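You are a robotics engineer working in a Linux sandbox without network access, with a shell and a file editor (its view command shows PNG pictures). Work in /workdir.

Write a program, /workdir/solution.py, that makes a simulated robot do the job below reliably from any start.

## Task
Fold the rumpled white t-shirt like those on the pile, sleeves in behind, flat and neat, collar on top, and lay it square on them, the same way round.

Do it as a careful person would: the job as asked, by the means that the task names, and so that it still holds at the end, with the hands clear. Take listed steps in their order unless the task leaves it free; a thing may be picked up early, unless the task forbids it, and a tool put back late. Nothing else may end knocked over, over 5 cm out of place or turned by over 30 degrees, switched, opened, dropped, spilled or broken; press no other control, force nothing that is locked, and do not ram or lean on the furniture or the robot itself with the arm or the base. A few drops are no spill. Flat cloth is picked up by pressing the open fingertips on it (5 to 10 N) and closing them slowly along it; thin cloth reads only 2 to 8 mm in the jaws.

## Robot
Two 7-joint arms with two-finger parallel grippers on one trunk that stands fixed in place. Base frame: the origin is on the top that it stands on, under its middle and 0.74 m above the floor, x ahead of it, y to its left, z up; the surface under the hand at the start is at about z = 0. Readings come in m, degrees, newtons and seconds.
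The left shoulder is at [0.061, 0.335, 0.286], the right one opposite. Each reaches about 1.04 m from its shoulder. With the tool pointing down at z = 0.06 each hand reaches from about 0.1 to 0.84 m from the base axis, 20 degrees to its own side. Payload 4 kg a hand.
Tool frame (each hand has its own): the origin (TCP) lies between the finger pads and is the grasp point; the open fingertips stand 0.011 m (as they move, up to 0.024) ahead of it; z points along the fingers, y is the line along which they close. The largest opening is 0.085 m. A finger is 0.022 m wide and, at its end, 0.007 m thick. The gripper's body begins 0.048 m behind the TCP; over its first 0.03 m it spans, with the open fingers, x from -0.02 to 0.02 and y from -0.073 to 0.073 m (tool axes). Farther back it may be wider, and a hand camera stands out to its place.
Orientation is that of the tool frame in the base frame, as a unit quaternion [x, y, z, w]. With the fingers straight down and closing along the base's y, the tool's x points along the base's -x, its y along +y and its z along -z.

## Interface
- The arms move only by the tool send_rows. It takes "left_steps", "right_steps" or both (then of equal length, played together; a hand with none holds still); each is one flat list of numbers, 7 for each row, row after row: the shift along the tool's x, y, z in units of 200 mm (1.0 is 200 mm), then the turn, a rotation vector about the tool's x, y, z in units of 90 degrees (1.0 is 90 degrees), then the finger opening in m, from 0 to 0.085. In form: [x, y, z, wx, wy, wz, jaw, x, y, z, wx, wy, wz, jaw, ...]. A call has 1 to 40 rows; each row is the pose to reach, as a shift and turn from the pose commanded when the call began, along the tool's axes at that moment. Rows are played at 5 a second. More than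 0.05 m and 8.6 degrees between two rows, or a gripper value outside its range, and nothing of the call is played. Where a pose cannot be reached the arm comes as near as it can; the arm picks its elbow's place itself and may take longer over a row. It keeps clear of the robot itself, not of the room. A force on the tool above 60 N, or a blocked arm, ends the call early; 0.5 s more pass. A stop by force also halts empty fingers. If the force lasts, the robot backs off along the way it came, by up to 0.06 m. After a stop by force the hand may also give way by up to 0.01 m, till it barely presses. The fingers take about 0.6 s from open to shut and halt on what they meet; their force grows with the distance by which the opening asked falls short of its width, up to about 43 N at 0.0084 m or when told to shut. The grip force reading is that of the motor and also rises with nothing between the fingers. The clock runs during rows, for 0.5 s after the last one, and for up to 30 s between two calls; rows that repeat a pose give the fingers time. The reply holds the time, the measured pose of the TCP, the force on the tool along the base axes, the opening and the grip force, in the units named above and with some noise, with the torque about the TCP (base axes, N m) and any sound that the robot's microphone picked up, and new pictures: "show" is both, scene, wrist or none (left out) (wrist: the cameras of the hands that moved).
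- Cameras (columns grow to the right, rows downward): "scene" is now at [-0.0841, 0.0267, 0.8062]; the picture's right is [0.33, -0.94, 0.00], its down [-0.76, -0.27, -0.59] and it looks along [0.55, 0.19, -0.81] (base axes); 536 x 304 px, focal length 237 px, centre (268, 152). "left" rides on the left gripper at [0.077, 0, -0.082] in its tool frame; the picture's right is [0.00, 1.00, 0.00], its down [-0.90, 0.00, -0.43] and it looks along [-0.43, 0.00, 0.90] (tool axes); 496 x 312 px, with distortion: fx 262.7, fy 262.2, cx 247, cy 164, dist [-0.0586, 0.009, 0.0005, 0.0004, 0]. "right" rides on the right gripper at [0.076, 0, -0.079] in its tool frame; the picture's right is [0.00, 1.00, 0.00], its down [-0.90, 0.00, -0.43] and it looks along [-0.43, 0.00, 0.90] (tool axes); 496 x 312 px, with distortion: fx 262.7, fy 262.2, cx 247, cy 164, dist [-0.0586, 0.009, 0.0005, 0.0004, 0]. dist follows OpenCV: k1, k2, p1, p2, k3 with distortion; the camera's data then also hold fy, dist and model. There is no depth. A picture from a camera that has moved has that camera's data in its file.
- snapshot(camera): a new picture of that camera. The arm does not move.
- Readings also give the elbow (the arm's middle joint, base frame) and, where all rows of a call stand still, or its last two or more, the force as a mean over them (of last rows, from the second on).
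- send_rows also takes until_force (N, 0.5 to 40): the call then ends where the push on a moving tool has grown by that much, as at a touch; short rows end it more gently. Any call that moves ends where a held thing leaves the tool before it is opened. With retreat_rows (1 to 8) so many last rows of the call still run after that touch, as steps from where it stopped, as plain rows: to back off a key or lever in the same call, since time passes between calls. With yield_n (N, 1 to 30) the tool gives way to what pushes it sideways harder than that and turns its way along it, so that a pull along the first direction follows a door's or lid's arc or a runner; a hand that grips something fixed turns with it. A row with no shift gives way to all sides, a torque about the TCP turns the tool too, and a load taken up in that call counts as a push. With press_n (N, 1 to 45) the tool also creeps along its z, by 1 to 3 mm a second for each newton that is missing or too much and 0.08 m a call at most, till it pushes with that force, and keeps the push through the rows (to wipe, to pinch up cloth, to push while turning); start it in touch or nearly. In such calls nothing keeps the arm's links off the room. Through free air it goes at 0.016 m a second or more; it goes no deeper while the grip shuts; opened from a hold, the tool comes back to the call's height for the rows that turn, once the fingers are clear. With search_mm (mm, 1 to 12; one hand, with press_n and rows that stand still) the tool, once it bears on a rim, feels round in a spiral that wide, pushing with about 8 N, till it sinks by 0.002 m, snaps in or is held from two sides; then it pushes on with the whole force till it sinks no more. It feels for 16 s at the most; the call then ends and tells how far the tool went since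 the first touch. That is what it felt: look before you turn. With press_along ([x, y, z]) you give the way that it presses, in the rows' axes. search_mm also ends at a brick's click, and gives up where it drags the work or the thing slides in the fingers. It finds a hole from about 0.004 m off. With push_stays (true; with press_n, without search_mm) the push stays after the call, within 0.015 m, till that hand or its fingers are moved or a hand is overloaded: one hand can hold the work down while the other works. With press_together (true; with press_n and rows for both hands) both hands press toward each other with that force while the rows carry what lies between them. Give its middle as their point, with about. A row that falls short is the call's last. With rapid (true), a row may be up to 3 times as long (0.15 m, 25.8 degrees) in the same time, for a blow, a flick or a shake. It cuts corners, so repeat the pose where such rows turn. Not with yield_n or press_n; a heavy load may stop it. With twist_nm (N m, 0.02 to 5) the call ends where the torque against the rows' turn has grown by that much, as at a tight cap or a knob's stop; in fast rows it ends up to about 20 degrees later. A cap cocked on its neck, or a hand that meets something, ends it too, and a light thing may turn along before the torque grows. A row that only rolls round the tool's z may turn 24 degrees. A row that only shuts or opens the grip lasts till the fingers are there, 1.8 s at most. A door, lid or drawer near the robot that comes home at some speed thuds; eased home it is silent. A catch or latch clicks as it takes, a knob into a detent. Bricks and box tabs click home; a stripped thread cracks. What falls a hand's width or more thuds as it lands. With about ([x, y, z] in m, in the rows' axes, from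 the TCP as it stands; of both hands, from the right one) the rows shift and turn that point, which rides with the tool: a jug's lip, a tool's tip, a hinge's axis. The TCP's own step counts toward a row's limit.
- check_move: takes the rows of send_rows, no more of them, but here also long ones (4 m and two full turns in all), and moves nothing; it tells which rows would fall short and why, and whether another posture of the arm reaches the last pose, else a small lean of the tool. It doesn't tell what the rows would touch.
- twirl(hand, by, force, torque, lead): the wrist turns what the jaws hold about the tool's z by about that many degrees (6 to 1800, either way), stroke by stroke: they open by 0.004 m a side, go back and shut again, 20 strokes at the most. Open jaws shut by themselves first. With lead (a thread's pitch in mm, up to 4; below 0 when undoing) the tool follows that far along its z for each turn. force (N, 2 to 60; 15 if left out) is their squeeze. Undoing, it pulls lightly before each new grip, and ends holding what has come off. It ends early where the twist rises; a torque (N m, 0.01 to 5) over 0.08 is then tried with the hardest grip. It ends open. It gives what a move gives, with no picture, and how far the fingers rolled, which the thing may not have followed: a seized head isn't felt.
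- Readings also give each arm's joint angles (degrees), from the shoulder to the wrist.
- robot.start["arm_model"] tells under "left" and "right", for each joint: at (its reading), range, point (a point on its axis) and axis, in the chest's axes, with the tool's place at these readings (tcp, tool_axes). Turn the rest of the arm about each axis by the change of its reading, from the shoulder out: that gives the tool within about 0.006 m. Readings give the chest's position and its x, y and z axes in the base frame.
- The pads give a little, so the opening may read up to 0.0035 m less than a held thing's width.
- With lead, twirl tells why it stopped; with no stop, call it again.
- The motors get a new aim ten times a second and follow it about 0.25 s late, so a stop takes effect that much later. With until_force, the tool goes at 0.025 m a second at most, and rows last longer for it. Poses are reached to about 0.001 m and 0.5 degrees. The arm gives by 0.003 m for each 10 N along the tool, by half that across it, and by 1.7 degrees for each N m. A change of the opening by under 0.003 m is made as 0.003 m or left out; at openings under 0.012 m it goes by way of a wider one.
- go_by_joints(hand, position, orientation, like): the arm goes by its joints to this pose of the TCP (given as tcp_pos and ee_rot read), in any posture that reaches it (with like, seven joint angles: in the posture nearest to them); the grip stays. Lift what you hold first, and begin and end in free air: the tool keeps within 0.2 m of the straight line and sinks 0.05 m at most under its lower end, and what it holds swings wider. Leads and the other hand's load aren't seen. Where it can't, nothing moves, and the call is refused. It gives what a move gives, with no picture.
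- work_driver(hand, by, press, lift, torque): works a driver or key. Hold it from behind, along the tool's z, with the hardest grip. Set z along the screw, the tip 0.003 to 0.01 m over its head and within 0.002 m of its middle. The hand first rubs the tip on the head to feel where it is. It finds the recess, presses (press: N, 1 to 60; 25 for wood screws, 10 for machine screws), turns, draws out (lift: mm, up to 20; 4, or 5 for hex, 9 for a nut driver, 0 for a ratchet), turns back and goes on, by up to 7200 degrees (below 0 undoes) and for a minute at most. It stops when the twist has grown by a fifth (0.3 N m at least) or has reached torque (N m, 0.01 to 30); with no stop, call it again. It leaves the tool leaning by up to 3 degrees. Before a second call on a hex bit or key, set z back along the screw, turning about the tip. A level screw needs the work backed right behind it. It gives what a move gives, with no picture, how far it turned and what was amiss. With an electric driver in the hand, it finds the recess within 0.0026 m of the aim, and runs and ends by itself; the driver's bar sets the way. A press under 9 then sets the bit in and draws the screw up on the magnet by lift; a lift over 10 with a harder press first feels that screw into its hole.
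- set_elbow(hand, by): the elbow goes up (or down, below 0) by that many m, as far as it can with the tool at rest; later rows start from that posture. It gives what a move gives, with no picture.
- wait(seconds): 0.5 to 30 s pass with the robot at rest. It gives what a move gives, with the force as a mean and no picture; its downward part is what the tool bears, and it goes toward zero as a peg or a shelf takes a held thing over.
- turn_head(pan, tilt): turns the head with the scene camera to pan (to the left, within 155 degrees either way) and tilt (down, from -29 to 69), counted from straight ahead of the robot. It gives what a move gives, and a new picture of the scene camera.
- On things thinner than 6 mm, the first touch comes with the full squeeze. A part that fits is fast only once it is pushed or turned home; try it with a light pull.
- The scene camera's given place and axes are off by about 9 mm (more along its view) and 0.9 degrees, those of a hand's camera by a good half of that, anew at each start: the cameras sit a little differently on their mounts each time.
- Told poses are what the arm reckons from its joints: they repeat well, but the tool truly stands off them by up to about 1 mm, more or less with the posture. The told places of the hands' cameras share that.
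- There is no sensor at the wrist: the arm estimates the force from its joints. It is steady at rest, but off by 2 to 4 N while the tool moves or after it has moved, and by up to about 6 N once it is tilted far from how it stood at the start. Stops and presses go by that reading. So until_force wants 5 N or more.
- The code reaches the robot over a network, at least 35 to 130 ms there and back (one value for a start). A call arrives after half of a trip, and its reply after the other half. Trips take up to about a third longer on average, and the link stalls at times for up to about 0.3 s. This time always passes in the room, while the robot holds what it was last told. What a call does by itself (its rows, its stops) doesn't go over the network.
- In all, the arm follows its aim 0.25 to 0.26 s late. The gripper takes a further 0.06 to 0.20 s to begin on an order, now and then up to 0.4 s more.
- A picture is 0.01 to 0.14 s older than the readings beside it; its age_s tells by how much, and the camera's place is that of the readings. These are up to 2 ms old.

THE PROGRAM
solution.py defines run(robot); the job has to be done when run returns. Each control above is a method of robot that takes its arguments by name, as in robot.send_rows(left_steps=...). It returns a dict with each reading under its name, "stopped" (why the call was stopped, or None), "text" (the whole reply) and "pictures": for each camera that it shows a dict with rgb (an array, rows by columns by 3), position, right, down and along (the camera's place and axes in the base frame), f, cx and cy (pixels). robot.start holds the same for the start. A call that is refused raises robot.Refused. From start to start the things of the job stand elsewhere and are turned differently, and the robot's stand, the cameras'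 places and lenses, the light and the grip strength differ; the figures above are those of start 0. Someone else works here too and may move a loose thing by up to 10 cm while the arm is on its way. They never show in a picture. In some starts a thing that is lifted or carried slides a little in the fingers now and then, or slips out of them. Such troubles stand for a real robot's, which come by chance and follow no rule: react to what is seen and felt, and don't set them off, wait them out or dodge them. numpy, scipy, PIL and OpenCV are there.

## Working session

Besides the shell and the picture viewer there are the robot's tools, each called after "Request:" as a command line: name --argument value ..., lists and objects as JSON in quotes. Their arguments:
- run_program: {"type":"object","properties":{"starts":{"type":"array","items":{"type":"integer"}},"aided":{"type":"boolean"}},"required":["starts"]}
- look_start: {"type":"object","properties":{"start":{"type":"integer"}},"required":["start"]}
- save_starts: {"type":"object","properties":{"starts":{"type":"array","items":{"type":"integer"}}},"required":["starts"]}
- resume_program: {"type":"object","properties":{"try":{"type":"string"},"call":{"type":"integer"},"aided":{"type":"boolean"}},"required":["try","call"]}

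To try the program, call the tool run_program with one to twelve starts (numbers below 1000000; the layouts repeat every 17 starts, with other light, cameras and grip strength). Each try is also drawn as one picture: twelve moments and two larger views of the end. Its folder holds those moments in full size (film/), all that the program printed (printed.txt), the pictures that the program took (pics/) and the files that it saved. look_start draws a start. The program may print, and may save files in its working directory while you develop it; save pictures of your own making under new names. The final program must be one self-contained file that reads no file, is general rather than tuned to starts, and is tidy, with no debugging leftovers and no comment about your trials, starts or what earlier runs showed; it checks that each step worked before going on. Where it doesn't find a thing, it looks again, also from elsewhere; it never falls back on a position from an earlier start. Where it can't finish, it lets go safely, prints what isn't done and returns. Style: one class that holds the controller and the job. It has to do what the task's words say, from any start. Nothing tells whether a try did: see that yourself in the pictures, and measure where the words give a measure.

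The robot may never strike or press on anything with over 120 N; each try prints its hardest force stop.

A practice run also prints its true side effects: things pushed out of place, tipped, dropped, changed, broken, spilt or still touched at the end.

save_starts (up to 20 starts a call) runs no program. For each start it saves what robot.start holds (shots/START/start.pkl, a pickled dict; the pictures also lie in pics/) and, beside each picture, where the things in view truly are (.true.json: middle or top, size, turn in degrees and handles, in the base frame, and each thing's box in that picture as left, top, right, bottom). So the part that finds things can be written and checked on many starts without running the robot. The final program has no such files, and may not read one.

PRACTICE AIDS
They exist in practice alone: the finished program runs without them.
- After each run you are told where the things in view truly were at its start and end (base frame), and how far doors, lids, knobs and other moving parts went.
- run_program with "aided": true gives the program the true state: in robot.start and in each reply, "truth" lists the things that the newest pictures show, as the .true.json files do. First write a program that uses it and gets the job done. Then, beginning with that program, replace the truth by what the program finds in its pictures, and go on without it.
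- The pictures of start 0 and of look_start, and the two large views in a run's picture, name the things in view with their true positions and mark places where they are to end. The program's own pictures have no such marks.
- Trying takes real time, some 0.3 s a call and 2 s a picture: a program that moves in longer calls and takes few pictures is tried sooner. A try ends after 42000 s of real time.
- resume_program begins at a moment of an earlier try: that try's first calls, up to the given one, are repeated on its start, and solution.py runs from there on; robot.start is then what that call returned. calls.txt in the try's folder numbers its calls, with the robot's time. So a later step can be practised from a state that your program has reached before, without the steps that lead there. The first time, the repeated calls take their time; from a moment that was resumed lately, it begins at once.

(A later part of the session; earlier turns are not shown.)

```bash
cd /workdir && sed -n 480,930p job.py
```

```text
    def choose(self, plan, extra=0.0):
        """The best of a plan's candidates, after a finer rehearsal of the likeliest; after mishaps the choice varies."""
        extra = extra + self.random.normal(0, self.doubt, len(plan.cost))
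        likely = np.argsort(plan.cost + extra + 1e2 * (plan.cost > FEASIBLE))[:8]
        for i in likely[plan.cost[likely] < 1e3]:
            (plan.cost[i],), (plan.postures[i],) = self.rehearse(plan.poses[[i]], plan.hands[i], 12)
        total = plan.cost + extra + 1e2 * (plan.cost > FEASIBLE)
        best = likely[total[likely].argmin()]
        return SimpleNamespace(index=best, total=total[best], **{name: part[best] for name, part in vars(plan).items()})

    def crowding(self, origin, way, points, margin=0.03):
        """The cost of cloth with these points lying at each of the given places."""
        cells = grid(0.3, 1.2, 0.005)
        room = sample(self.room(cells), cells, origin[:, None] + way[:, None] * points, order=0)
        return over(margin, room, 0.02).max(1) + 0.1 * over(margin, room, 0.02).sum(1)

    def placements(self, points, handled, count, margin=0.03):
        """Roomy places and turns for cloth whose handled points are to be in reach."""
        spots = grid(0.3, 0.6, 0.015).ravel()
        spots = spots[(self.room(spots) > 0.06) & (spots.real > 0)]
        found = []
        for way in np.exp(1j * np.radians(np.arange(0, 360, 7.5))):
            origin = spots - way * points.mean()
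            reach = np.abs((origin[:, None] + way * handled)[..., None] - np.array(list(BASE.values())))
            awkward = over(reach, 0.58, 0.06) + over(0.3, reach, 0.07)
            found.append((origin, np.full(len(origin), way), awkward.min(-1).max(-1) + 0.3 * awkward.mean((-1, -2))))
        origin, way, awkward = (np.array(part) for part in zip(*found))
        crowding = self.crowding(origin.ravel(), way.ravel(), points, margin).reshape(origin.shape)
        picks = []
        for turn, cost in enumerate(crowding + awkward):
            for _ in range(count):
                best = cost.argmin()
                if cost[best] < (crowding + awkward).min() + 20:
                    picks.append((turn, best))
                cost = cost + 2.0 * np.exp(-(np.abs(origin[turn] - origin[turn, best]) / 0.04) ** 2)
                cost[best] = np.inf
        picks = tuple(np.array(picks).T)
        return origin[picks], way[picks], crowding[picks]

    # ------------------------------------------------------------------ seeing

    def hiders(self, camera):
        """Balls that stand for the parts of the robot that a camera may see."""
        balls = [STAND[STAND[:, 2] < 0.6] + [0, 0, 0, 0.008]]
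        for hand in HANDS:
            p = self.pose_of(hand)
            x, z = tool_axes(p)
            joints = [vector(BASE[hand], SHOULDER_Z), np.array(self.now[hand + "_elbow"]), p[:3] - HAND * z]
            links = [np.linspace(a, b, 10) for a, b in zip(joints, joints[1:])]
            if hand == camera:
                y, width = np.cross(z, x), self.now[hand + "_grip_width"]
                balls += [[[*(p[:3] + side * y * (width / 2 + out) + ahead * z), radius]] for side in (1, -1)
                          for ahead, out, radius in ((0.012, 0.004, 0.017), (-0.005, 0.007, 0.019),
                                                     (-0.022, 0.012, 0.022), (-0.04, 0.018, 0.026))]
            else:
                links += [np.linspace(joints[2], p[:3] - 0.03 * z, 8), [p[:3] + 0.06 * x - 0.1 * z]]
            balls += [np.c_[link, np.full(len(link), 0.068)] for link in links]
        return np.concatenate(balls)

    @staticmethod
    def flattened(picture, cells, z):
        """A picture as it maps onto a level plane, and where it reaches."""
        rays = vector(cells, z) - picture["position"]
        depth = np.maximum(rays @ picture["along"], 1e-3)
        x, y = rays @ picture["right"] / depth, rays @ picture["down"] / depth
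        k1, k2, p1, p2, k3 = picture.get("dist", np.zeros(5))
        r2 = np.minimum(x * x + y * y, 2.5)
        gain = 1 + r2 * (k1 + r2 * (k2 + r2 * k3))
        u = picture["cx"] + picture["f"] * (x * gain + 2 * p1 * x * y + p2 * (r2 + 2 * x * x))
        v = picture["cy"] + picture.get("fy", picture["f"]) * (y * gain + p1 * (r2 + 2 * y * y) + 2 * p2 * x * y)
        rows, columns = picture["rgb"].shape[:2]
        inside = (u > 1) & (u < columns - 2) & (v > 1) & (v < rows - 2)
        rgb = cv2.remap(np.asarray(picture["rgb"]), u.astype("f4"), v.astype("f4"), cv2.INTER_LINEAR)
        return rgb.astype("f4"), inside

    def top_view(self, camera, cells, z=0.004, with_pile=True, bare=True):
        """The newest picture of a camera as seen from above, sorted into table (sampled where bare), cloth and print."""
        picture = self.now["pictures"][camera]
        rgb, seen = self.flattened(picture, cells, z)
        eye, balls = np.asarray(picture["position"]), self.hiders(camera)
        rays = vector(cells[1::3, 1::3], z) - eye
        along = (rays / np.linalg.norm(rays, axis=-1, keepdims=True)) @ (balls[:, :3] - eye).T
        hidden = ((along > 0) & (((balls[:, :3] - eye) ** 2).sum(1) - along ** 2 < balls[:, 3] ** 2)).any(-1)
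        seen &= cv2.resize(hidden.astype("f4"), cells.shape) < 0.3
        if camera != "scene" and eye[2] > 0.35:
            self.refine_edges(picture, cells, seen)
        free = self.room(cells, with_pile) > 0.01 if self.edges else np.abs(cells) < 0.35
        off_pile = np.ones(cells.shape)
        if self.pile and with_pile:
            off_pile = box_distance(cells + (place(eye) - cells) * self.pile.top / eye[2], self.pile)
        on_pile, seen = seen & (off_pile < -0.012), seen & (off_pile > 0.008)
        logs = np.log(cv2.GaussianBlur(rgb, (0, 0), 0.7) + 4)
        tint = logs[..., 0] - logs[..., 2] + 1.5j * (logs[..., 1] - (logs[..., 0] + logs[..., 2]) / 2)
        table = seen & free & bare if (seen & free & bare).any() else np.ones_like(seen)
        table = table & (np.abs(tint.real - np.percentile(tint.real[table], 80)) < 0.1)
        tint = tint - np.median(tint.real[table]) - 1j * np.median(tint.imag[table])
        tint[(rgb[..., 0] > 250) & (rgb[..., 2] < 242) & (np.abs(tint.real + 0.175) < 0.175) & (tint.imag > -0.05)] = 0
        tint[rgb.min(-1) > 245] = WHITE
        seen &= (logs.max(-1) > np.median(logs.max(-1)[table]) - 1.3) | ~free
        off_line = np.abs(tint - np.clip(tint.real / WHITE.real, -0.2, 1.25) * WHITE)
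        return SimpleNamespace(cells=cells, rgb=rgb, tint=tint, free=free, visible=seen, seen=seen & free,
                               cloth=np.abs(tint) > 0.21, ink=off_line > 0.17, vacated=on_pile & (np.abs(tint) < 0.12),
                               slant=np.where(seen, np.abs(cells - place(eye)) / eye[2], 9))

    @staticmethod
    def merged(views):
        """One top view that has each cell from the picture that sees it best."""
        best = np.argmin([view.slant for view in views], axis=0)
        rows, columns = np.indices(best.shape)
        return SimpleNamespace(**{name: np.array([vars(view)[name] for view in views])[best, rows, columns]
                                  for name in vars(views[0])})

    @staticmethod
    def blobs(view, least=0.004):
        """The masks of the pieces of cloth in a top view, largest first."""
        cell = abs(view.cells[1, 0] - view.cells[0, 0])
        mask = grown(grown(grown(view.cloth & view.seen, -1), 3), -2)
        labels, count = ndimage.label(ndimage.binary_fill_holes(mask))
        masks = [labels == i + 1 for i in range(count)]
        masks = [m for m in masks if m.sum() * cell ** 2 > least and grown(m, -round(0.022 / cell)).any()]
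        return sorted(masks, key=lambda m: -m.sum())

    def pan_round(self, pans):
        views = []
        for pan in pans:
            self.now = self.robot.turn_head(pan=pan, tilt=58)
            views.append(self.top_view("scene", grid(0.2, 1.15, 0.005), 0.0))
        return views

    @staticmethod
    def warmth(rgb, bare):
        """About 1 on the table, less on the floor and near 0 on walls and cloth, whatever the light's colour."""
        colours = rgb[bare]
        red, _, blue = np.median(colours[colours[:, 0] >= np.median(colours[:, 0])], axis=0)
        return cv2.GaussianBlur(np.maximum(2.7 * rgb[..., 0] / red - 1.7 * rgb[..., 2] / blue, 0), (0, 0), 1)

    def find_table(self):
        """Finds the four edges of the table, and which of them run along a wall."""
        view = self.merged(self.pan_round((-120, -60, 120, 60, 0)))
        warmth = np.where(grown(view.visible, -2), self.warmth(view.rgb, view.seen & ~view.cloth), np.nan)
        outward, sideways = np.arange(0.03, 1.3, 0.005), np.arange(-1, 1, 0.02)

        def steps(way):
            profile = sample(warmth, view.cells, way * (outward[:, None] + 1j * sideways))
            inner, outer = profile[:-6], profile[6:]
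            step = np.clip(np.log((inner + 0.2) / (outer + 0.2)), -0.1, 0.35) - 0.08
            return ndimage.gaussian_filter1d(np.nan_to_num(step * np.clip(4 * inner - 1.8, 0, 1)), 2, axis=0)

        ways = max((np.exp(1j * np.radians(angle + np.arange(0, 360, 90))) for angle in range(90)),
                   key=lambda four: sum(steps(way).sum(1).max() for way in four))
        maps, distances = [steps(way) for way in ways], np.ones(4)
        for i in np.tile(np.argsort([-one.sum(1).max() for one in maps]), 2):
            score = maps[i][:, (sideways > -distances[i - 1]) & (sideways < distances[(i + 1) % 4])].sum(1)
            distances[i] = outward[3 + np.argmax(score / (1 + outward[3:-3]))] if score.max() > 1.2 else 1.2
        gaps = distances[:, None, None] - dot(view.cells, ways[:, None, None])
        for i in range(4):
            beyond = view.visible & (gaps[i] < -0.02) & (gaps[i] > -0.15) & (np.delete(gaps, i, 0).min(0) > 0)
            self.edges.append((ways[i], distances[i], not beyond.any() or (view.tint.real[beyond] < -0.15).mean() > 0.45))

    def check_walls(self):
        """Looks with a hand camera at the foot of each wall that the arms will work near."""
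        for normal, distance, is_wall in list(self.edges):
            spots = normal * (distance - 0.17 + 1j * np.arange(-1, 1, 0.05))
            reach = np.abs(spots[:, None] - list(BASE.values())).min(1)
            spots = spots[(spots.real > 0.25) & (np.abs(reach - 0.52) < 0.1) & (self.room(spots) > 0.1)]
            if is_wall and len(spots):
                spot = spots[np.abs(spots).argmin()]
                self.top_view(self.watch(spot, 0.5), grid(spot, 0.5))

    def refine_edges(self, picture, cells, seen):
        """Moves the table's edges to where a hand camera, which is the more exact, shows them."""
        rgb, bare = self.flattened(picture, cells, 0.0)[0], seen & (self.room(cells) > 0.03)
        if bare.sum() < 2000:
            return
        tint = rgb[..., 0] / (rgb[..., 2] + 1)
        warmth = self.warmth(rgb, bare & (tint >= np.median(tint[bare])))
        seen = np.pad(seen[1:-1, 1:-1], 1)
        offsets, below = np.arange(-0.05, 0.05, 0.002), place(np.asarray(picture["position"]))
        for i, (normal, distance, is_wall) in enumerate(self.edges):
            lines = normal * (distance + offsets + 1j * (dot(below, 1j * normal) + np.arange(-0.4, 0.4, 0.01))[:, None])
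            usable = ((sample(seen, cells, lines, 0) > 0).all(1) & (self.room(lines[:, 0]) > 0.03)
                      & (np.abs(lines[:, 0] - below) < 0.4))
            profile = sample(warmth, cells, lines[usable])
            drop = profile[:, :-6] - profile[:, 6:]
            found = offsets[3 + drop.argmax(1)][drop.max(1) > 0.22 * profile.max(1)]
            if len(found) >= max(20, usable.sum() / 2) and np.ptp(np.percentile(found, [25, 75])) < 0.01:
                self.edges[i] = normal, distance + np.median(found), is_wall

    def likely_places(self):
        """Where cloth may lie: what the head camera shows, then all over the table."""
        view = self.merged(self.pan_round((-45, 45, 0)))
        yield from (view.cells[mask].mean() for mask in self.blobs(view, 0.006))
        spots = grid(0.25, 0.9, 0.3).ravel()
        yield from (spot for spot in sorted(spots, key=lambda s: abs(s - 0.35))
                    if self.room(spot, False) > 0 and min(abs(spot - base) for base in BASE.values()) < 0.8)

    @staticmethod
    def eye_pose(hand, target, height, farther):
        """The pose from which a hand's camera looks down at a place."""
        camera = BASE[hand] + unit(target - BASE[hand]) * (np.clip(np.abs(target - BASE[hand]), 0.39, 0.66) + farther)
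        out = unit(camera - BASE[hand])
        lean = np.arctan2(dot(target - camera, out), height) + np.radians(19)
        return pose(camera + out * (0.082 * np.sin(lean) - 0.077 * np.cos(lean)),
                    height - 0.082 * np.cos(lean) - 0.077 * np.sin(lean), np.angle(out), out * lean, 0.085)

    def watch(self, target, height, hands=HANDS):
        """Brings a hand's camera over a place and takes a picture; returns that hand."""
        options = []
        for hand in hands:
            for farther in (0, 0.06, 0.12):
                eye = self.eye_pose(hand, target, height, farther)
                q = self.follow(hand, self.posture(hand, eye), np.array([eye, eye]))[-1]
                park, cost = self.parking(OTHER[hand], q[None], target)
                cost += self.strain(hand, q, eye)[0] + 8 * farther + abs(place(eye) - place(self.pose_of(hand)))
                cost += over(0.3, abs(target - BASE[hand]), 0.1) + over(abs(target - BASE[hand]), 0.66, 0.1)
                options.append((cost + self.random.normal(0, self.doubt), hand, {hand: q, OTHER[hand]: park}))
        _, hand, goals = min(options, key=lambda option: option[0])
        self.travel(goals)
        self.move({hand: [changed(self.pose_of(hand), jaw=0.085)]}, "wrist")
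        return hand

    @staticmethod
    def box_round(view, mask):
        points = view.cells[border(mask)]
        centre, size, angle = cv2.minAreaRect(np.c_[points.real, points.imag].astype("f4"))
        way = np.exp(1j * np.radians(angle + (90 if size[1] > size[0] else 0)))
        local = (view.cells[mask] - complex(*centre)) / way
        ends = [np.percentile(part, [0.5, 99.5]) for part in (local.real, local.imag)]
        length, width = (np.ptp(end) + 2 * CELL for end in ends)
        return SimpleNamespace(centre=complex(*centre) + way * complex(ends[0].mean(), ends[1].mean()), way=way,
                               length=length, width=width, fill=mask.sum() * CELL ** 2 / (size[0] * size[1]))

    def find_pile(self):
        """Finds the pile's outline, height and collar side; its way points to the collar."""
        for spot in self.likely_places():
            with self.recovering():
                hand = self.watch(spot, 0.5)
                view = self.top_view(hand, grid(spot, 0.5), 0.03)
                boxes = [self.box_round(view, mask) for mask in self.blobs(view, 0.012)]
                for box in sorted(boxes, key=lambda b: -b.fill):
                    if box.fill > 0.8 and self.measure_pile(box.centre):
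                        return
        raise Stuck("the pile of folded shirts was not found")

    def measure_pile(self, centre):
        """Measures what may be the pile, from above and from aside; returns whether it is."""
        hand = self.watch(centre, 0.42)
        box, above = self.pile_in_view(hand, centre, 0.04), self.now["pictures"][hand]
        if box:
            aside = centre + 1j * unit(centre - BASE[hand]) * np.array([0.13, -0.13])
            self.watch(aside[np.abs(aside - 0.4).argmin()], 0.42, [hand])
            cells = grid(box.centre, 0.15)
            top = self.height_from(above, self.now["pictures"][hand], cells, box_distance(cells, box) < -0.025)
            self.pile = top and self.pile_in_view(self.watch(box.centre, 0.42, [hand]), box.centre, top)
        return bool(self.pile)

    def pile_in_view(self, hand, centre, top):
        cells = grid(centre, 0.35)
        view = self.top_view(hand, cells, top - 0.005, with_pile=False)
        mask = min(self.blobs(view, 0.012), key=lambda m: abs(cells[m].mean() - centre), default=None)
        box = None if mask is None else self.box_round(view, mask)
        if not box or box.fill < 0.88 or not 0.14 < box.width < box.length < 0.35 or abs(box.centre - centre) > 0.15:
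            return None
        ink = view.ink & grown(mask, -4)
        if ink.any() and dot(cells[ink].mean() - box.centre, box.way) > 0:
            box.way = -box.way
        box.top = top
        return box

    def pile_has_moved(self):
        """Measures the pile's place again."""
        before = self.pile
        for _ in range(2):
            last = self.pile
            box = self.pile_in_view(self.watch(last.centre, 0.42), last.centre, last.top)
            if box and abs(box.length - last.length) < 0.02 and abs(box.width - last.width) < 0.02:
                self.pile = box
            if abs(self.pile.centre - last.centre) < 0.03:
                break
        moved = abs(self.pile.centre - before.centre) + 0.15 * abs(self.pile.way - before.way) > 0.015
        if moved:
            self.folding_places = None
        return moved

    def height_from(self, one, other, cells, mask):
        """The height at which two pictures of a level surface agree best; None if they agree at none."""
        heights, scores = np.arange(0.005, 0.15, 0.002), []
        for z in heights:
            a, b = (self.flattened(picture, cells, z)[0] for picture in (one, other))
            a, b = ((cv2.GaussianBlur(im, (0, 0), 1) / (cv2.GaussianBlur(im, (0, 0), 6) + 1))[mask] for im in (a, b))
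            scores.append(np.corrcoef(a.ravel(), b.ravel())[0, 1])
        return heights[np.argmax(scores)] if max(scores) > max(0.6, np.median(scores) + 0.2) else None

    def outlined(self, view, mask):
        """Adds one blob to a view, with the points of its outline that are plainly seen."""
        ring = border(mask)
        view.mask, view.ring, view.plain = mask, view.cells[ring], grown(view.seen, -3)[ring]
        view.outline, view.centre = view.ring[view.plain], view.cells[mask].mean()
        view.cut = view.ring[grown(view.free & ~view.seen, 3)[ring] & grown(view.free, -8)[ring]]
        return view

    def look(self, height=0.56, z=0.004):
        """A top view of the whole shirt, whose edges are taken to lie at z."""
        for spots in ([] if self.last_seen is None else [self.last_seen], self.likely_places()):
            for spot in spots:
                views, cells, target, view = [], grid(spot, 0.55), spot, None
                while len(views) < 3:
                    views.append(self.top_view(self.watch(target, height), cells, z))
                    if views[-1].vacated.sum() * CELL ** 2 > 0.002 and self.pile_has_moved():
                        raise Mishap("the pile has moved")
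                    whole = self.merged(views)
                    masks = self.blobs(whole, 0.008)
                    if not masks:
                        break
                    view = self.outlined(whole, masks[0])
                    if len(view.cut) < 8 and abs(view.centre - spot) < 0.12 + len(views) - 1:
                        break
                    target = view.centre
                    if len(view.cut) >= 8:
                        target = (view.cut[len(view.cut) // 4] + view.cut.mean()) / 2
                if view and len(view.outline) > 40:
                    self.view, self.last_seen, view.z = view, view.centre, z
                    return view
        raise Stuck("the shirt was not found")

    # ------------------------------------------------------- reading the shirt

    def pattern_distance(self, at):
        return sample(self.pattern_field, self.pattern_cells, at)

    @staticmethod
    def mirrored(at, normal, offset):
        return at - 2 * normal * (dot(at - MIDDLE, normal) - offset)

    def creased_distance(self, at, normal, offset):
        """Signed distance to the outline of a shirt that is folded over along one line."""
        both = np.minimum(self.pattern_distance(at), self.pattern_distance(self.mirrored(at, normal, offset)))
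        return np.maximum(both, dot(at - MIDDLE, normal) - offset)

    def list_creases(self):
        """Lines along which the shirt may lie folded over, with its middle and area then."""
        cells, creases = grid(MIDDLE, 0.36, 0.01).ravel(), []
        lines = [(angle, offset) for angle in np.radians(np.arange(0, 360, 10)) for offset in np.arange(0, 0.22, 0.02)]
        for angle, offset in lines + [(0, 0.5)]:
            inside = self.creased_distance(cells, np.exp(1j * angle), offset) < 0
            creases.append((angle, offset, cells[inside].mean(), inside.sum() * 1e-4))
        return [np.array(column) for column in zip(*creases)]

    @staticmethod
    def fitted(view, distance, guess):
        """Fits origin, turn and further numbers of a shape to the outline in a view."""
        def misses(p, at):
            return distance((at - complex(p[0], p[1])) * np.exp(-1j * p[2]), *p[3:])
        p = optimize.least_squares(misses, guess, args=(view.outline[::3],), loss="cauchy", f_scale=0.005,
                                   diff_step=None, x_scale=0.05, max_nfev=40).x
        near = view.seen[::2, ::2] & (np.abs(view.cells[::2, ::2] - view.centre) < 0.45)
        model, real = misses(p, view.cells[::2, ::2][near]) < 0, view.mask[::2, ::2][near]
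        return SimpleNamespace(origin=complex(p[0], p[1]), way=np.exp(1j * p[2]), rest=p[3:],
                               match=(model & real).sum() / max(1, (model | real).sum()),
                               miss=np.minimum(np.abs(misses(p, view.outline)), 0.02).mean())

    def recognise(self, view):
        """The shirt that explains a view best, flat or folded over along one line."""
        area = view.mask.sum() * CELL ** 2
        angle, offset, middle, size = self.creases
        near = np.argsort(np.abs(np.log(size / area / 1.05)))[:220]
        angle, offset, middle = angle[near], offset[near], middle[near]
        points = view.outline[np.linspace(0, len(view.outline) - 1, 50).astype(int)] - view.centre
        turns = np.radians(np.arange(0, 360, 7.5))
        local = points * np.exp(-1j * turns)[:, None, None] + middle[:, None]
        misses = np.abs(self.creased_distance(local, np.exp(1j * angle)[:, None], offset[:, None])).mean(-1)
        fits = []
        for _ in range(14):
            turn, i = np.unravel_index(misses.argmin(), misses.shape)
            origin = view.centre - middle[i] * np.exp(1j * turns[turn])
            fits.append(self.fitted(view, lambda at, a, d: self.creased_distance(at, np.exp(1j * a), d),
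                                    [origin.real, origin.imag, turns[turn], angle[i], offset[i]]))
            misses[np.ix_(np.cos(turns - turns[turn]) > 0.95,
                          (np.cos(angle - angle[i]) > 0.9) & (np.abs(offset - offset[i]) < 0.05))] = 9
        return min(fits, key=lambda fit: fit.miss - 0.03 * fit.match)

    def flat_fit(self, view):
        """The flat shirt that comes nearest to a view."""
        turns = np.radians(np.arange(0, 360, 7.5))
        local = (view.outline[::6] - view.centre) * np.exp(-1j * turns)[:, None] + MIDDLE
        misses = np.abs(self.pattern_distance(local)).mean(1)
        dips = np.flatnonzero((misses <= np.roll(misses, 1)) & (misses <= np.roll(misses, -1)))
        origins = view.centre - MIDDLE * np.exp(1j * turns)
        return min((self.fitted(view, self.pattern_distance, [origins[i].real, origins[i].imag, turns[i]])
                    for i in dips), key=lambda fit: fit.miss - 0.03 * fit.match)

    @staticmethod
    def edge_near(view, at, inward, limit=0.05):
        """Where a line toward the cloth meets its edge near a place; None if it does not."""
        line = at + inward * np.arange(-limit, limit + 0.02, 0.001)
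        covered = sample(view.mask, view.cells, line[:, None] + inward * 1j * np.array([-0.006, 0, 0.006])).mean(1) > 0.5
        starts = np.flatnonzero(~covered[:-21] & covered[1:-20] & covered[20:-1])
        return line[min(starts, key=lambda i: abs(line[i] - at))] if len(starts) else None

    def pairs_to_hold(self, view, fit):
        """Shoulders or hem corners that lie free, and which way their front will face when lifted."""
        normal, offset = np.exp(1j * fit.rest[0]), fit.rest[1]
        pairs = []
        for name, (spot, sense, _) in HOLDS.items():
            spots = np.array([spot, np.conj(spot)])
            bites = spots + sense * BITE
            beyond, opposite = dot(bites - MIDDLE, normal) - offset, self.mirrored(bites, normal, offset)
            covered = (self.pattern_distance(opposite) < 0) & (np.abs(opposite.imag) < HALF_WIDTH) & (np.abs(beyond) > 0.04)
            if covered.any() or (beyond.min() < -0.015 and beyond.max() > 0.015):
                continue
            lies = (lambda at: self.mirrored(at, normal, offset)) if beyond.sum() > 0 else (lambda at: at)
            inward = fit.way * unit(lies(bites[0]) - lies(spots[0]))
            edges = [self.edge_near(view, fit.origin + fit.way * lies(s), inward) for s in spots]
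            if None in edges:
                continue
            local = lies((view.cells[view.ink & grown(view.mask, -2)] - fit.origin) / fit.way)
            chest = (local.real > 0.17) & (local.real < (0.36 if name == "shoulders" else 0.25))
            face_up = chest.sum() * CELL ** 2 > 1.2e-4
            pairs.append(SimpleNamespace(name=name, held=np.array(edges) + BITE * inward, inward=inward,
                                         front=inward if face_up else -inward))
        return pairs

    def grips_on_outline(self, view):
        """Places on the outline to pinch, their inward directions, and how much each looks like a cuff or hem."""
        ring = ndimage.gaussian_filter1d(view.ring.real, 2, mode="wrap") + 1j * ndimage.gaussian_filter1d(
            view.ring.imag, 2, mode="wrap")
        inward = 1j * unit(np.roll(ring, -6) - np.roll(ring, 6))
        if sample(view.mask, view.cells, ring + 0.008 * inward).mean() < 0.5:
            inward = -inward
        patch = ring[:, None, None] + inward[:, None, None] * (
            np.arange(0.002, 0.026, 0.001)[:, None] + 1j * np.linspace(-0.016, 0.016, 9))
        shade = sample(np.log(view.rgb.max(-1) + 4), view.cells, patch)
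        line = np.minimum(shade[:, :-8], shade[:, 8:]) - shade[:, 4:-4]
        stitched = np.clip(np.percentile(line, 30, axis=2).max(1) / 0.08, 0, 1)
        disc = grid(0, 0.045, 0.006).ravel()
        bulk = sample(view.mask, view.cells, ring[:, None] + disc[np.abs(disc) < 0.045]).mean(1)
        firm = sample(view.mask, view.cells, patch[:, -8:]).mean((1, 2)) > 0.9
        merit = np.where(view.plain & firm, stitched + 2 * (0.5 - bulk), -9)
        peaks = np.flatnonzero(merit == ndimage.maximum_filter1d(merit, 15, mode="wrap"))
        best = peaks[np.argsort(-merit[peaks])[:8]]
        return ring[best], inward[best], merit[best]

    # ---------------------------------------------------------------- handling

    def holds(self, hand):
        return self.jaw[hand] == 0 and self.now[hand + "_grip_width"] > 0.0008

    def still_there(self, hand):
        """Whether the newest picture of a hand shows the cloth below it where it was seen before."""
        below = place(self.pose_of(hand))
```

```bash
cd /workdir && sed -n 930,1400p job.py
```

```text
        below = place(self.pose_of(hand))
        cells = grid(below, 0.2)
        cloth, seen = (sample(mask, self.view.cells, cells, 0) > 0 for mask in (self.view.mask, self.view.seen))
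        bare = ~grown(cloth, 5)
        view = self.top_view(hand, cells, self.view.z, bare=bare)
        known = view.seen & seen & (np.abs(cells - below) < 0.09)
        wrong = known & np.where(view.cloth, bare, grown(cloth, -5))
        return (view.seen & bare).sum() < 30 or wrong.sum() <= 0.08 * known.sum()

    @staticmethod
    def pinching(p, inward, width, gap):
        """The pose at which the fingertips, that far apart, stand gap over the table with the inner one at p."""
        lean = abs(place(p[4:]))
        ahead = np.interp(width, [0, 0.03, 0.05], [FINGER, 0.0232, 0.0205])
        return changed(p, -inward * width / 2, ahead * np.cos(lean) + 0.009 * np.sin(lean) + gap, width)

    def approach(self, choice, opening):
        """Brings the open fingers over their places, parks an idle arm and makes sure that the work can be done."""
        if choice.cost > FEASIBLE:
            raise Mishap("the arms cannot do that where the shirt lies")
        goals, hovers = {}, {}
        for hand, poses, q in zip(choice.hands, choice.poses, choice.postures):
            goals[hand], hovers[hand] = q, [changed(poses[0], jaw=opening)]
            if len(choice.hands) == 1:
                passed = self.follow(hand, q, between(poses, 5))
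                goals[OTHER[hand]] = self.parking(OTHER[hand], passed, place(poses[0]))[0]
        self.travel(goals)
        self.move(hovers, "wrist")
        if not all(self.still_there(hand) for hand in choice.hands):
            raise Mishap("the shirt has moved")
        if not self.in_reach(dict(zip(choice.hands, choice.poses[:, 1:]))):
            raise Mishap("the arms would fall short")

    def pinch(self, choice, gap, opening):
        """Presses the open fingertips on the cloth and closes the outer finger toward the inner one."""
        empty = {hand: (poses[1], inward) for hand, poses, inward in zip(choice.hands, choice.poses, choice.inward)}

        def go(*stages):
            self.move({hand: [self.pinching(*spot, share * opening, gap + above) for share, above in stages]
                       for hand, spot in empty.items()})

        for _ in range(3):
            go((1, 0.02), (1, 0.005), (1, 0), (1, 0), (0.74, 0), (0.48, 0), (0, 0), (0, 0), (0, 0))
            empty = {hand: (changed(p, 0.005 * inward), inward) for hand, (p, inward) in empty.items()
                     if not self.holds(hand)}
            if not empty:
                return
            go((0, 0.02), (1, 0.02))
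            gap -= 0.001
        raise Mishap("the cloth was not caught")

    def handle(self, choice, gap=0.0005, opening=0.03):
        """Pinches the cloth, takes it along the chosen ways and lets it go."""
        self.approach(choice, opening)
        self.pinch(choice, gap, opening)
        self.trail, ways = dict(zip(choice.hands, choice.poses[:, 1:-2])), {}
        for hand, poses in zip(choice.hands, choice.poses):
            end, swept, lifted = (changed(p, jaw=opening) for p in poses[-3:])
            ways[hand] = [*poses[2:-2], poses[-3], end, changed((end + swept) / 2, z=end[2] + 0.002), swept, lifted]
        self.move(ways)
        self.trail, self.doubt = {}, 0.0

    @contextmanager
    def recovering(self):
        """After a mishap in the steps within, frees the hands for another try."""
        try:
            yield
        except Mishap as mishap:
            print("trying again:", mishap)
            self.let_go()

    def let_go(self):
        """Takes held cloth back the way it came, opens the hands and raises them."""
        trail, self.trail = self.trail, {}
        self.doubt = min(self.doubt + 0.7, 2.8)
        try:
            if any(self.holds(hand) for hand in trail):
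                fine = {hand: between(poses, 8) for hand, poses in trail.items()}
                reached = sum(np.linalg.norm(poses[:, :3] - self.pose_of(hand)[:3], axis=1)
                              for hand, poses in fine.items()).argmin()
                self.move({hand: [changed(p, z=max(p[2], 0.05)) for p in poses[[reached, *range(reached // 8 * 8, -1, -8)]]]
                           for hand, poses in fine.items()})
        except Mishap as mishap:
            print("letting go here:", mishap)
        for hand in HANDS:
            p = changed(self.pose_of(hand), jaw=max(self.jaw[hand], 0.05))
            try:
                self.move({hand: [p, changed(p, z=max(p[2], HOVER))]})
            except Mishap as mishap:
                print(f"the {hand} hand stays low:", mishap)

    @staticmethod
    def laying(held, inward, lifted, end, way, turn, drop, drag, stretch=0.0):
        """Ways on which two hands lift cloth that then hangs by drop, turn it and draw it down flat along way."""
        centre, low, high = held.mean(), FINGER + drop + 0.025, FINGER + drop + 0.05
        start = end - way * (drop + drag)
        centres = np.stack([np.full(len(end), centre), lifted, (lifted + start) / 2, start, end - 0.05 * way, end], 1)
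        turns = np.exp(1j * np.angle(turn)[:, None] * np.array([0, 0.3, 0.65, 1, 1, 1]))[:, None]
        apart = (held - centre)[:, None] + unit(held - centre)[:, None] * stretch * np.array([0, 0.3, 0.5, 0.5, 0.5, 0.5])
        return (centres[:, None] + apart * turns,
                np.array([FINGER, high, high, low, 0.06, FINGER + 0.008]), inward[:, None] * turns)

    # ------------------------------------------------------------ spreading out

    def draw_out(self, view, grips):
        """Hangs the shirt up by one of the grips on its edge and draws it down in a line; returns that end's place."""
        edge, inward, merit = grips
        strip = (np.linspace(-0.05, 0.48, 12)[:, None] + 1j * np.array([-0.08, 0, 0.08])).ravel()
        tip, way, cost = self.placements(strip, np.array([0, 0.46]), 4)
        cost += self.plan(tip[:, None, None] + way[:, None, None] * np.array([[0.03], [0.44]]), FINGER,
                          way[:, None, None] * np.array([[1], [-1]])).cost
        lines = tip[:, None] + way[:, None] * np.array([-0.06, 0.2, 0.42, 0.46])
        heights = np.array([FINGER, 0.3, 0.56, 0.33, 0.08, FINGER + 0.008])
        dragging = self.plan(lines[:, None], heights[2:], way[:, None, None]).cost + np.abs(tip - view.centre)
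        line, grip = combinations(np.argsort(cost + dragging)[:30], np.arange(len(edge)))
        held = edge[grip] + BITE * inward[grip]
        at = np.c_[held, (view.centre + 0.6 * held + 0.4 * lines[line, 0]) / 2, lines[line]]
        across = inward[grip, None] * np.exp(1j * np.angle(-way[line] / inward[grip])[:, None] * [0, 0.25, 0.55, 0.85, 1, 1])
        choice = self.choose(self.plan(at[:, None], heights, across[:, None]),
                             cost[line] - 6 * merit[grip] + over(0.03, self.room(edge[grip]), 0.01))
        best = line[choice.index]
        self.handle(choice)
        self.last_seen = tip[best] + 0.23 * way[best]
        return lines[best, -1] + 0.04 * way[best]

    @staticmethod
    def far_ends(view, near):
        """The two ends of a drawn-out shirt, the one near a place first, and the ways into the cloth there."""
        far = view.ring[np.abs(view.ring - near).argmax()]
        tips = np.array([view.ring[np.argmax(np.abs(view.ring - far) - 0.3 * np.abs(view.ring - near))], far])
        inward = np.array([unit(view.cells[view.mask & (np.abs(view.cells - tip) < 0.05)].mean() - tip) for tip in tips])
        return tips + 0.004 * inward, inward

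    def spreading_places(self):
        """Places where a shirt held by two far ends can be laid so that its other corners come within reach."""
        points = (np.linspace(-0.32, 0.02, 7)[:, None] + 1j * np.linspace(-0.2, 0.2, 9)).ravel()
        origin, way, cost = self.placements(points, np.array([0.21j, -0.21j, -0.28 + 0.14j, -0.28 - 0.14j]), 3, 0.02)
        for pair, inward in (([-0.27 + 0.135j, -0.27 - 0.135j], 1), ([-0.11 + 0.17j, -0.26 - 0.03j], 0.8 - 0.6j),
                             ([-0.11 - 0.17j, -0.26 + 0.03j], 0.8 + 0.6j)):
            at = origin[:, None, None] + way[:, None, None] * np.array(pair)[:, None]
            cost = cost + 0.5 * np.minimum(self.plan(at, FINGER, inward * way[:, None, None]).cost, 3 * FEASIBLE)
        best = np.argsort(cost)[:70]
        return origin[best], way[best], cost[best]

    def open_up(self, view, ends, inward):
        """Lifts the shirt by its two far ends and lays it out between the hands."""
        held = ends + BITE * inward
        line, places = unit(held[0] - held[1]), self.spreading_places()
        index, lifted = combinations(np.arange(len(places[0])), [held.mean(), (held.mean() + EASY_SPOT) / 2])
        origin, way, cost = (part[index] for part in places)
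        turn = 1j * way / line * np.sign(dot(1j * way, line) + 1e-6)
        choice = self.choose(self.plan(*self.laying(held, inward, lifted, origin, way, turn, 0.29, 0.07)),
                             cost + np.abs(origin - 0.3 * way - held.mean()) + 5 * np.abs(lifted - held.mean()))
        self.handle(choice)
        self.last_seen = origin[choice.index] - 0.14 * way[choice.index]

    def folding_cost(self, origin, way):
        """How hard each step is for a shirt that lies face down at each of the given places."""
        origin, way, line = origin[:, None, None], way[:, None, None], self.pile.width / 2
        steps = [self.side_fold(np.array([0.035 + HALF_WIDTH * 1j * side, 0.305 + 0.24j * side]), side, line)
                 for side in (1, -1)] + [self.half_fold(np.array([1j, -1j]) * (line - 0.025), LENGTH)]
        costs = [self.plan(origin + way * at[:, [0, 2, -1]], z[..., [0, 2, -1]], way * across).cost for at, z, across in steps]
        sense = 1 if self.CARRY_HEM else -1
        stacking = self.plan_stacking((origin + way * (0.21 + 0.108 * sense)).ravel(), sense * way.ravel(), 0.22)
        return np.array(costs + [stacking.cost.reshape(2, -1).min(0)])

    def shirt_points(self):
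        points = grid(MIDDLE, 0.3, 0.05).ravel()
        return np.concatenate([points[self.pattern_distance(points) < 0], PATTERN, np.linspace(-0.14j, 0.14j, 6) - 0.015])

    def places_to_lay(self, name):
        """Good places to fold the shirt at, with lengths of drag, if it is laid there by the named corners."""
        if self.folding_places is None:
            handled = np.array([0.03 + 0.12j, 0.03 - 0.12j, 0.3 + 0.2j, 0.3 - 0.2j, 0.38])
            origin, way, cost = self.placements(self.shirt_points(), handled, 8, 0.025)
            self.folding_places = origin, way, cost + self.folding_cost(origin, way).sum(0)
        index, drag = combinations(np.argsort(self.folding_places[2])[:130], [0.065, 0.13])
        origin, way, cost = (part[index] for part in self.folding_places)
        spot, sense, drop = HOLDS[name]
        held = np.array([spot, np.conj(spot)]) + sense * BITE
        at = held[:, None] + sense * (drop + drag)[:, None, None] * np.array([1, 0])
        cost = cost + self.crowding(origin + way * at[:, :, 0].mean(1), way, np.array([-0.16j, 0, 0.16j]), 0.0) - 20 * drag
        descent = self.plan(origin[:, None, None] + way[:, None, None] * at, FINGER + np.array([drop + 0.025, 0.008]),
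                            way[:, None, None]).cost
        best = np.argsort(cost + descent)[:60]
        return origin[best], way[best], drag[best], cost[best]

    def plan_laying(self, view, pairs, wanted):
        """The best way to lift the shirt by a pair of corners and lay it face down where it can be folded."""
        options = []
        for pair in pairs:
            (spot, sense, drop), places = HOLDS[pair.name], self.places_to_lay(pair.name)
            above = (pair.held.mean() + 2 * view.centre) / 3
            index, lifted = combinations(np.arange(len(places[0])), [above, pair.held.mean(), (above + EASY_SPOT) / 2, EASY_SPOT])
            origin, way, drag, cost = (part[index] for part in places)
            line = unit(pair.held[0] - pair.held[1])
            front = 1j * line * np.sign(dot(pair.front, 1j * line))
            plan = self.plan(*self.laying(pair.held, np.full(2, pair.inward), lifted, origin + way * (spot.real + sense * BITE),
                                          -sense * way, -sense * way / front, drop, drag, 0.008))
            plan.middle, plan.drag = origin + MIDDLE * way, drag
            cost = cost + 8 * (pair.name != wanted) + 5 * np.abs(lifted - above) + np.abs(plan.middle - view.centre)
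            options.append(SimpleNamespace(name=pair.name, **vars(self.choose(plan, cost))))
        return min(options, key=lambda option: option.total, default=None)

    def flaws(self, view, shirt):
        """How far a shirt is from lying flat on its face where it can be folded: 1 is just good, infinite will not do."""
        local = (view.cells - shirt.origin) / shirt.way
        body = (np.abs(local.imag) < HALF_WIDTH) & (np.abs(local.real - MIDDLE) < 0.25)
        body[body] = self.pattern_distance(local[body]) < -0.006
        judged = body & (view.seen | (self.room(view.cells) < -0.005))

        def bare(part):
            return 1 - view.mask[judged & part].mean() if (judged & part).any() else 0.0

        inner = grown(view.mask, -5)
        if (bare(body) > 0.06 or shirt.match < 0.8 or bare(local.real > 0.36) > 0.3
                or (view.ink & inner).sum() * CELL ** 2 > 1.2e-4):
            return {"shape": np.inf}
        grooves = cv2.morphologyEx(cv2.GaussianBlur(np.log(view.rgb[..., 2] + 4), (0, 0), 1.3), cv2.MORPH_BLACKHAT,
                                   cv2.getStructuringElement(cv2.MORPH_ELLIPSE, (9, 9))) > 0.06
        middle = inner & (np.abs(local.imag) < 0.115) & (np.abs(local.real - 0.2) < 0.168)
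        return {"pleats": grooves[middle].sum() * CELL ** 2 / 0.0016,
                "corners": max(bare((side * local.imag > 0.11) & (local.real < 0.06)) for side in (1, -1)) / 0.35,
                "ends": max(sum(bare((np.abs(local.imag - side * 0.06) < 0.04) & end) for end in (
                    local.real < 0.04, local.real > 0.375)) for side in (1, -1)) / 0.3,
                "place": (self.folding_cost(np.array([shirt.origin]), np.array([shirt.way])).max() / FEASIBLE) ** 2}

    def spread_out(self):
        """Works on the shirt till it lies flat on its face; returns its place."""
        drawn_end, draws, lays, held_by = None, 0, 0, None
        for _ in range(24):
            with self.recovering():
                view = self.look()
                if drawn_end is not None and self.doubt < 2:
                    ends, inward = self.far_ends(view, drawn_end)
                    if abs(ends[0] - ends[1]) > 0.42 - 0.03 * draws:
                        self.open_up(view, ends, inward)
                        drawn_end = None
                    else:
                        drawn_end, draws = self.draw_out(view, (ends[1:], inward[1:], np.zeros(1))), draws + 1
                    continue
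                shirt = self.flat_fit(view)
                worst = max(self.flaws(view, shirt).values())
                good = worst < 1 + 0.35 * max(lays - 2, 0) + 0.2 * self.doubt
                if good and (held_by == "hem" or lays > 2 or self.doubt > 1 or not self.WANT_HEM):
                    return shirt
                fit = self.recognise(view)
                pairs = self.pairs_to_hold(view, fit) if fit.match > 0.8 and view.mask.sum() * CELL ** 2 > 0.06 else []
                choice = self.plan_laying(view, [pair for pair in pairs if pair.name == "hem" or not good],
                                          "shoulders" if held_by == "hem" else "hem")
                if good and (not choice or choice.cost > 0.7 * FEASIBLE):
                    return shirt
                if choice and choice.cost <= FEASIBLE and self.doubt < 2 and (lays % 5 < 4 or worst < 3):
                    self.handle(choice)
                    self.last_seen, held_by, lays = choice.middle, choice.name, lays + 1
                else:
                    drawn_end = self.draw_out(view, self.grips_on_outline(view))
                    draws, lays, held_by = 0, lays + (lays % 5 == 4), None
        raise Stuck("the shirt could not be spread out flat")

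    # ----------------------------------------------------------------- folding

    CARRY_HEM, PACKET_BITE, WANT_HEM = True, 0.028, True

    @staticmethod
    def side_fold(edges, side, line):
        """Ways on the shirt that turn points of one side over the line at that distance from its middle."""
        radius = np.maximum(side * edges.imag - SIDE_BITE - line, 0.01)[:, None]
        angles = np.radians([0, 45, 90, 135, 180])
        across = line + radius * np.cos(angles) - 0.012 * angles / np.pi
        z = FINGER + (0.75 * radius + 0.008) * np.sin(angles) + 0.012 * angles / np.pi
        return edges.real[:, None] + 1j * side * across, z, -1j * side

    def half_fold(self, edges, other_end):
        """Ways on the shirt that take one end over to the other."""
        sense = 1 if self.CARRY_HEM else -1
        held = edges + sense * BITE
        goal = other_end - (0.028 if self.CARRY_HEM else 0.04) - sense * BITE
        angles = np.radians([0, 45, 90, 135, 180])
        radius = (goal - held.real)[:, None] / 2
        z = FINGER + 0.75 * np.abs(radius) * np.sin(angles) + 0.018 * angles / np.pi
        return held[:, None] + radius * (1 - np.cos(angles)), z, sense

    def fold(self, shirt, gap, *ways):
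        """Follows the first of the ways on the shirt that the arms can do, pinching square to the edge or askew."""
        for at, z, inward in ways:
            twists = np.array(list(product((0, 0.35, -0.35), repeat=len(at))))[..., None]
            plan = self.plan(shirt.origin + shirt.way * at, z, shirt.way * inward * np.exp(1j * twists))
            choice = self.choose(plan, 4 * np.abs(twists).sum((1, 2)))
            if choice.cost <= FEASIBLE and self.doubt < 2:
                break
        self.handle(choice, gap)

    @staticmethod
    def sticking_out(view, shirt, side, line):
        """The points of the hem and of the sleeve that lie well beyond a fold line."""
        local = (view.cells[view.mask] - shirt.origin) / shirt.way
        edges = []
        for part in (local[np.abs(local.real - local.real[np.abs(local.imag) < line].min() - 0.035) < 0.012],
                     local[local.real > 0.2]):
            outmost = np.percentile(side * part.imag, 99.8 if len(part) > 3000 else 99) if len(part) else 0
            if outmost > line + 0.018:
                edges.append(part.real[side * part.imag > outmost - 0.02].mean() + 1j * side * outmost)
        return np.array(edges)

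    def refit(self, view, way, *guesses):
        """The place of a shirt with sides folded in, from guesses of how far its two sides reach."""
        def distance(at, one, other):
            return np.max([self.pattern_distance(at), at.imag - one, -at.imag - other], axis=0)

        fits = []
        for reach in guesses:
            origin = view.centre - way * self.pattern_cells[distance(self.pattern_cells, *reach) < 0].mean()
            fits.append(self.fitted(view, distance, [origin.real, origin.imag, np.angle(way), *reach]))
        shirt = min(fits, key=lambda fit: fit.miss - 0.03 * fit.match)
        if shirt.match < 0.78:
            raise Misshapen("the shirt lost its shape")
        return shirt

    def fold_sides(self, shirt):
        """Folds one side and then the other onto the back, till nothing sticks out."""
        half, folds, view = self.pile.width / 2 - 0.002, 0, self.view
        for _ in range(10):
            with self.recovering():
                if view is None:
                    view = self.look()
                    shirt = self.refit(view, shirt.way, *product((half, 0.3), repeat=2))
                seen, view = view, None
                for side, other in zip((1, -1), shirt.rest[::-1] if len(shirt.rest) else (1, 1)):
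                    line = np.clip(2 * half - other, half - 0.008, half + 0.008) if other < half + 0.025 else half
                    edges = self.sticking_out(seen, shirt, side, line if folds < 2 else max(line, half))
                    if len(edges):
                        break
                else:
                    return shirt
                if folds == 5:
                    break
                self.fold(shirt, 0.0005, *(self.side_fold(some, side, line) for some in (edges, edges[-1:])))
                folds += 1
        raise Misshapen("the sides do not stay folded")

    def fold_in_half(self, shirt):
        """Folds the strip in half; returns the way to the packet's open end."""
        sense, view = 1 if self.CARRY_HEM else -1, self.view
        strip_area = view.mask.sum()
        for _ in range(5):
            with self.recovering():
                if view is None:
                    view = self.look()
                    if view.mask.sum() < 0.7 * strip_area:
                        return sense * shirt.way
                    shirt = self.refit(view, shirt.way, shirt.rest)
                seen, view = view, None
                local = (seen.cells[seen.mask] - shirt.origin) / shirt.way
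                ends = np.percentile(local.real, [0.5, 99.8])
                end = ends[1 - int(self.CARRY_HEM)]
                sides = np.percentile(local.imag[np.abs(local.real - end) < 0.06], [2, 98]) + [0.021, -0.021]
                edges = [self.edge_near(seen, shirt.origin + shirt.way * (end + 1j * across), sense * shirt.way)
                         for across in (*sides, sides.mean())]
                if None in edges:
                    break
                edges = (np.array(edges) - shirt.origin) / shirt.way
                self.fold(shirt, 0.0015, *(self.half_fold(some, ends[int(self.CARRY_HEM)]) for some in (edges[:2], edges[2:])))
                self.last_seen = shirt.origin + shirt.way * (MIDDLE + sense * 0.1)
                return sense * shirt.way
        raise Misshapen("the shirt could not be folded in half")

    def packet(self, way):
        """Looks at the folded shirt; the way of its box points to its open end."""
        view = self.look(0.42, 0.018)
        box = self.box_round(view, view.mask)
        quarter = np.round(np.angle(way / box.way) / (np.pi / 2))
        if quarter % 2:
            box.length, box.width = box.width, box.length
        box.way *= 1j ** quarter
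        if box.fill < 0.8 or abs(box.length - self.pile.length) > 0.05 or abs(box.width - self.pile.width) > 0.04:
            raise Misshapen("the folded shirt is out of shape")
        return box

    def plan_stacking(self, centre, way, length):
        """Plans to lift packets by the middle of their fold, turn them either way and draw them down onto the pile."""
        pile, bite = self.pile, self.PACKET_BITE
        held, end = centre - way * (length / 2 - bite), pile.centre - pile.way * (length / 2 - 0.75 * bite)
        drop = length - bite / 2
        high = pile.top + FINGER + drop + 0.025
        lifted, start = held + way * drop * 0.6, end + pile.way * (drop + 0.05)
        at = np.stack(np.broadcast_arrays(held, lifted, (lifted + start) / 2, start, end + 0.04 * pile.way, end), 1)
        z = np.array([FINGER, high, high, high, pile.top + 0.07, pile.top + FINGER + 0.016])
        short = np.angle(pile.way / way * (-1 if self.CARRY_HEM else 1))
        turn = np.concatenate([short, short - 2 * np.pi * np.sign(short)])
        across = np.tile(way, 2)[:, None] * np.exp(1j * turn[:, None] * np.array([0, 0.25, 0.62, 1, 1, 1]))
        return self.plan(np.tile(at, (2, 1))[:, None], z, across[:, None], 0.0)

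    def stack(self, way):
        for _ in range(5):
            with self.recovering():
                self.pile_has_moved()
                box = self.packet(way)
                plan = self.plan_stacking(np.array([box.centre]), np.array([box.way]), box.length)
                self.handle(self.choose(plan, np.array([0, 0.5])), 0.004, self.PACKET_BITE + 0.008)
                return
        raise Misshapen("the folded shirt could not be taken to the pile")

    def inspect(self):
        hand = self.watch(self.pile.centre, 0.42)
        view = self.top_view(hand, grid(self.pile.centre, 0.3), self.pile.top + 0.015, with_pile=False)
        mask = self.blobs(view)[0]
        local = (view.cells[mask] - self.pile.centre) / self.pile.way
        return [np.percentile(part, [0.3, 99.7]) for part in (local.real, local.imag)]

    def run(self):
        try:
            self.find_table()
            with self.recovering():
                self.check_walls()
            self.find_pile()
            for _ in range(3):
                try:
                    self.stack(self.fold_in_half(self.fold_sides(self.spread_out())))
                    self.inspect()
                    return
                except Misshapen as fault:
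                    print("starting over:", fault)
            raise Stuck("the shirt could not be folded neatly")
        except (Stuck, Mishap) as problem:
            self.let_go()
            print("not done:", problem)


def run(robot):
    ShirtFolder(robot).run()
```

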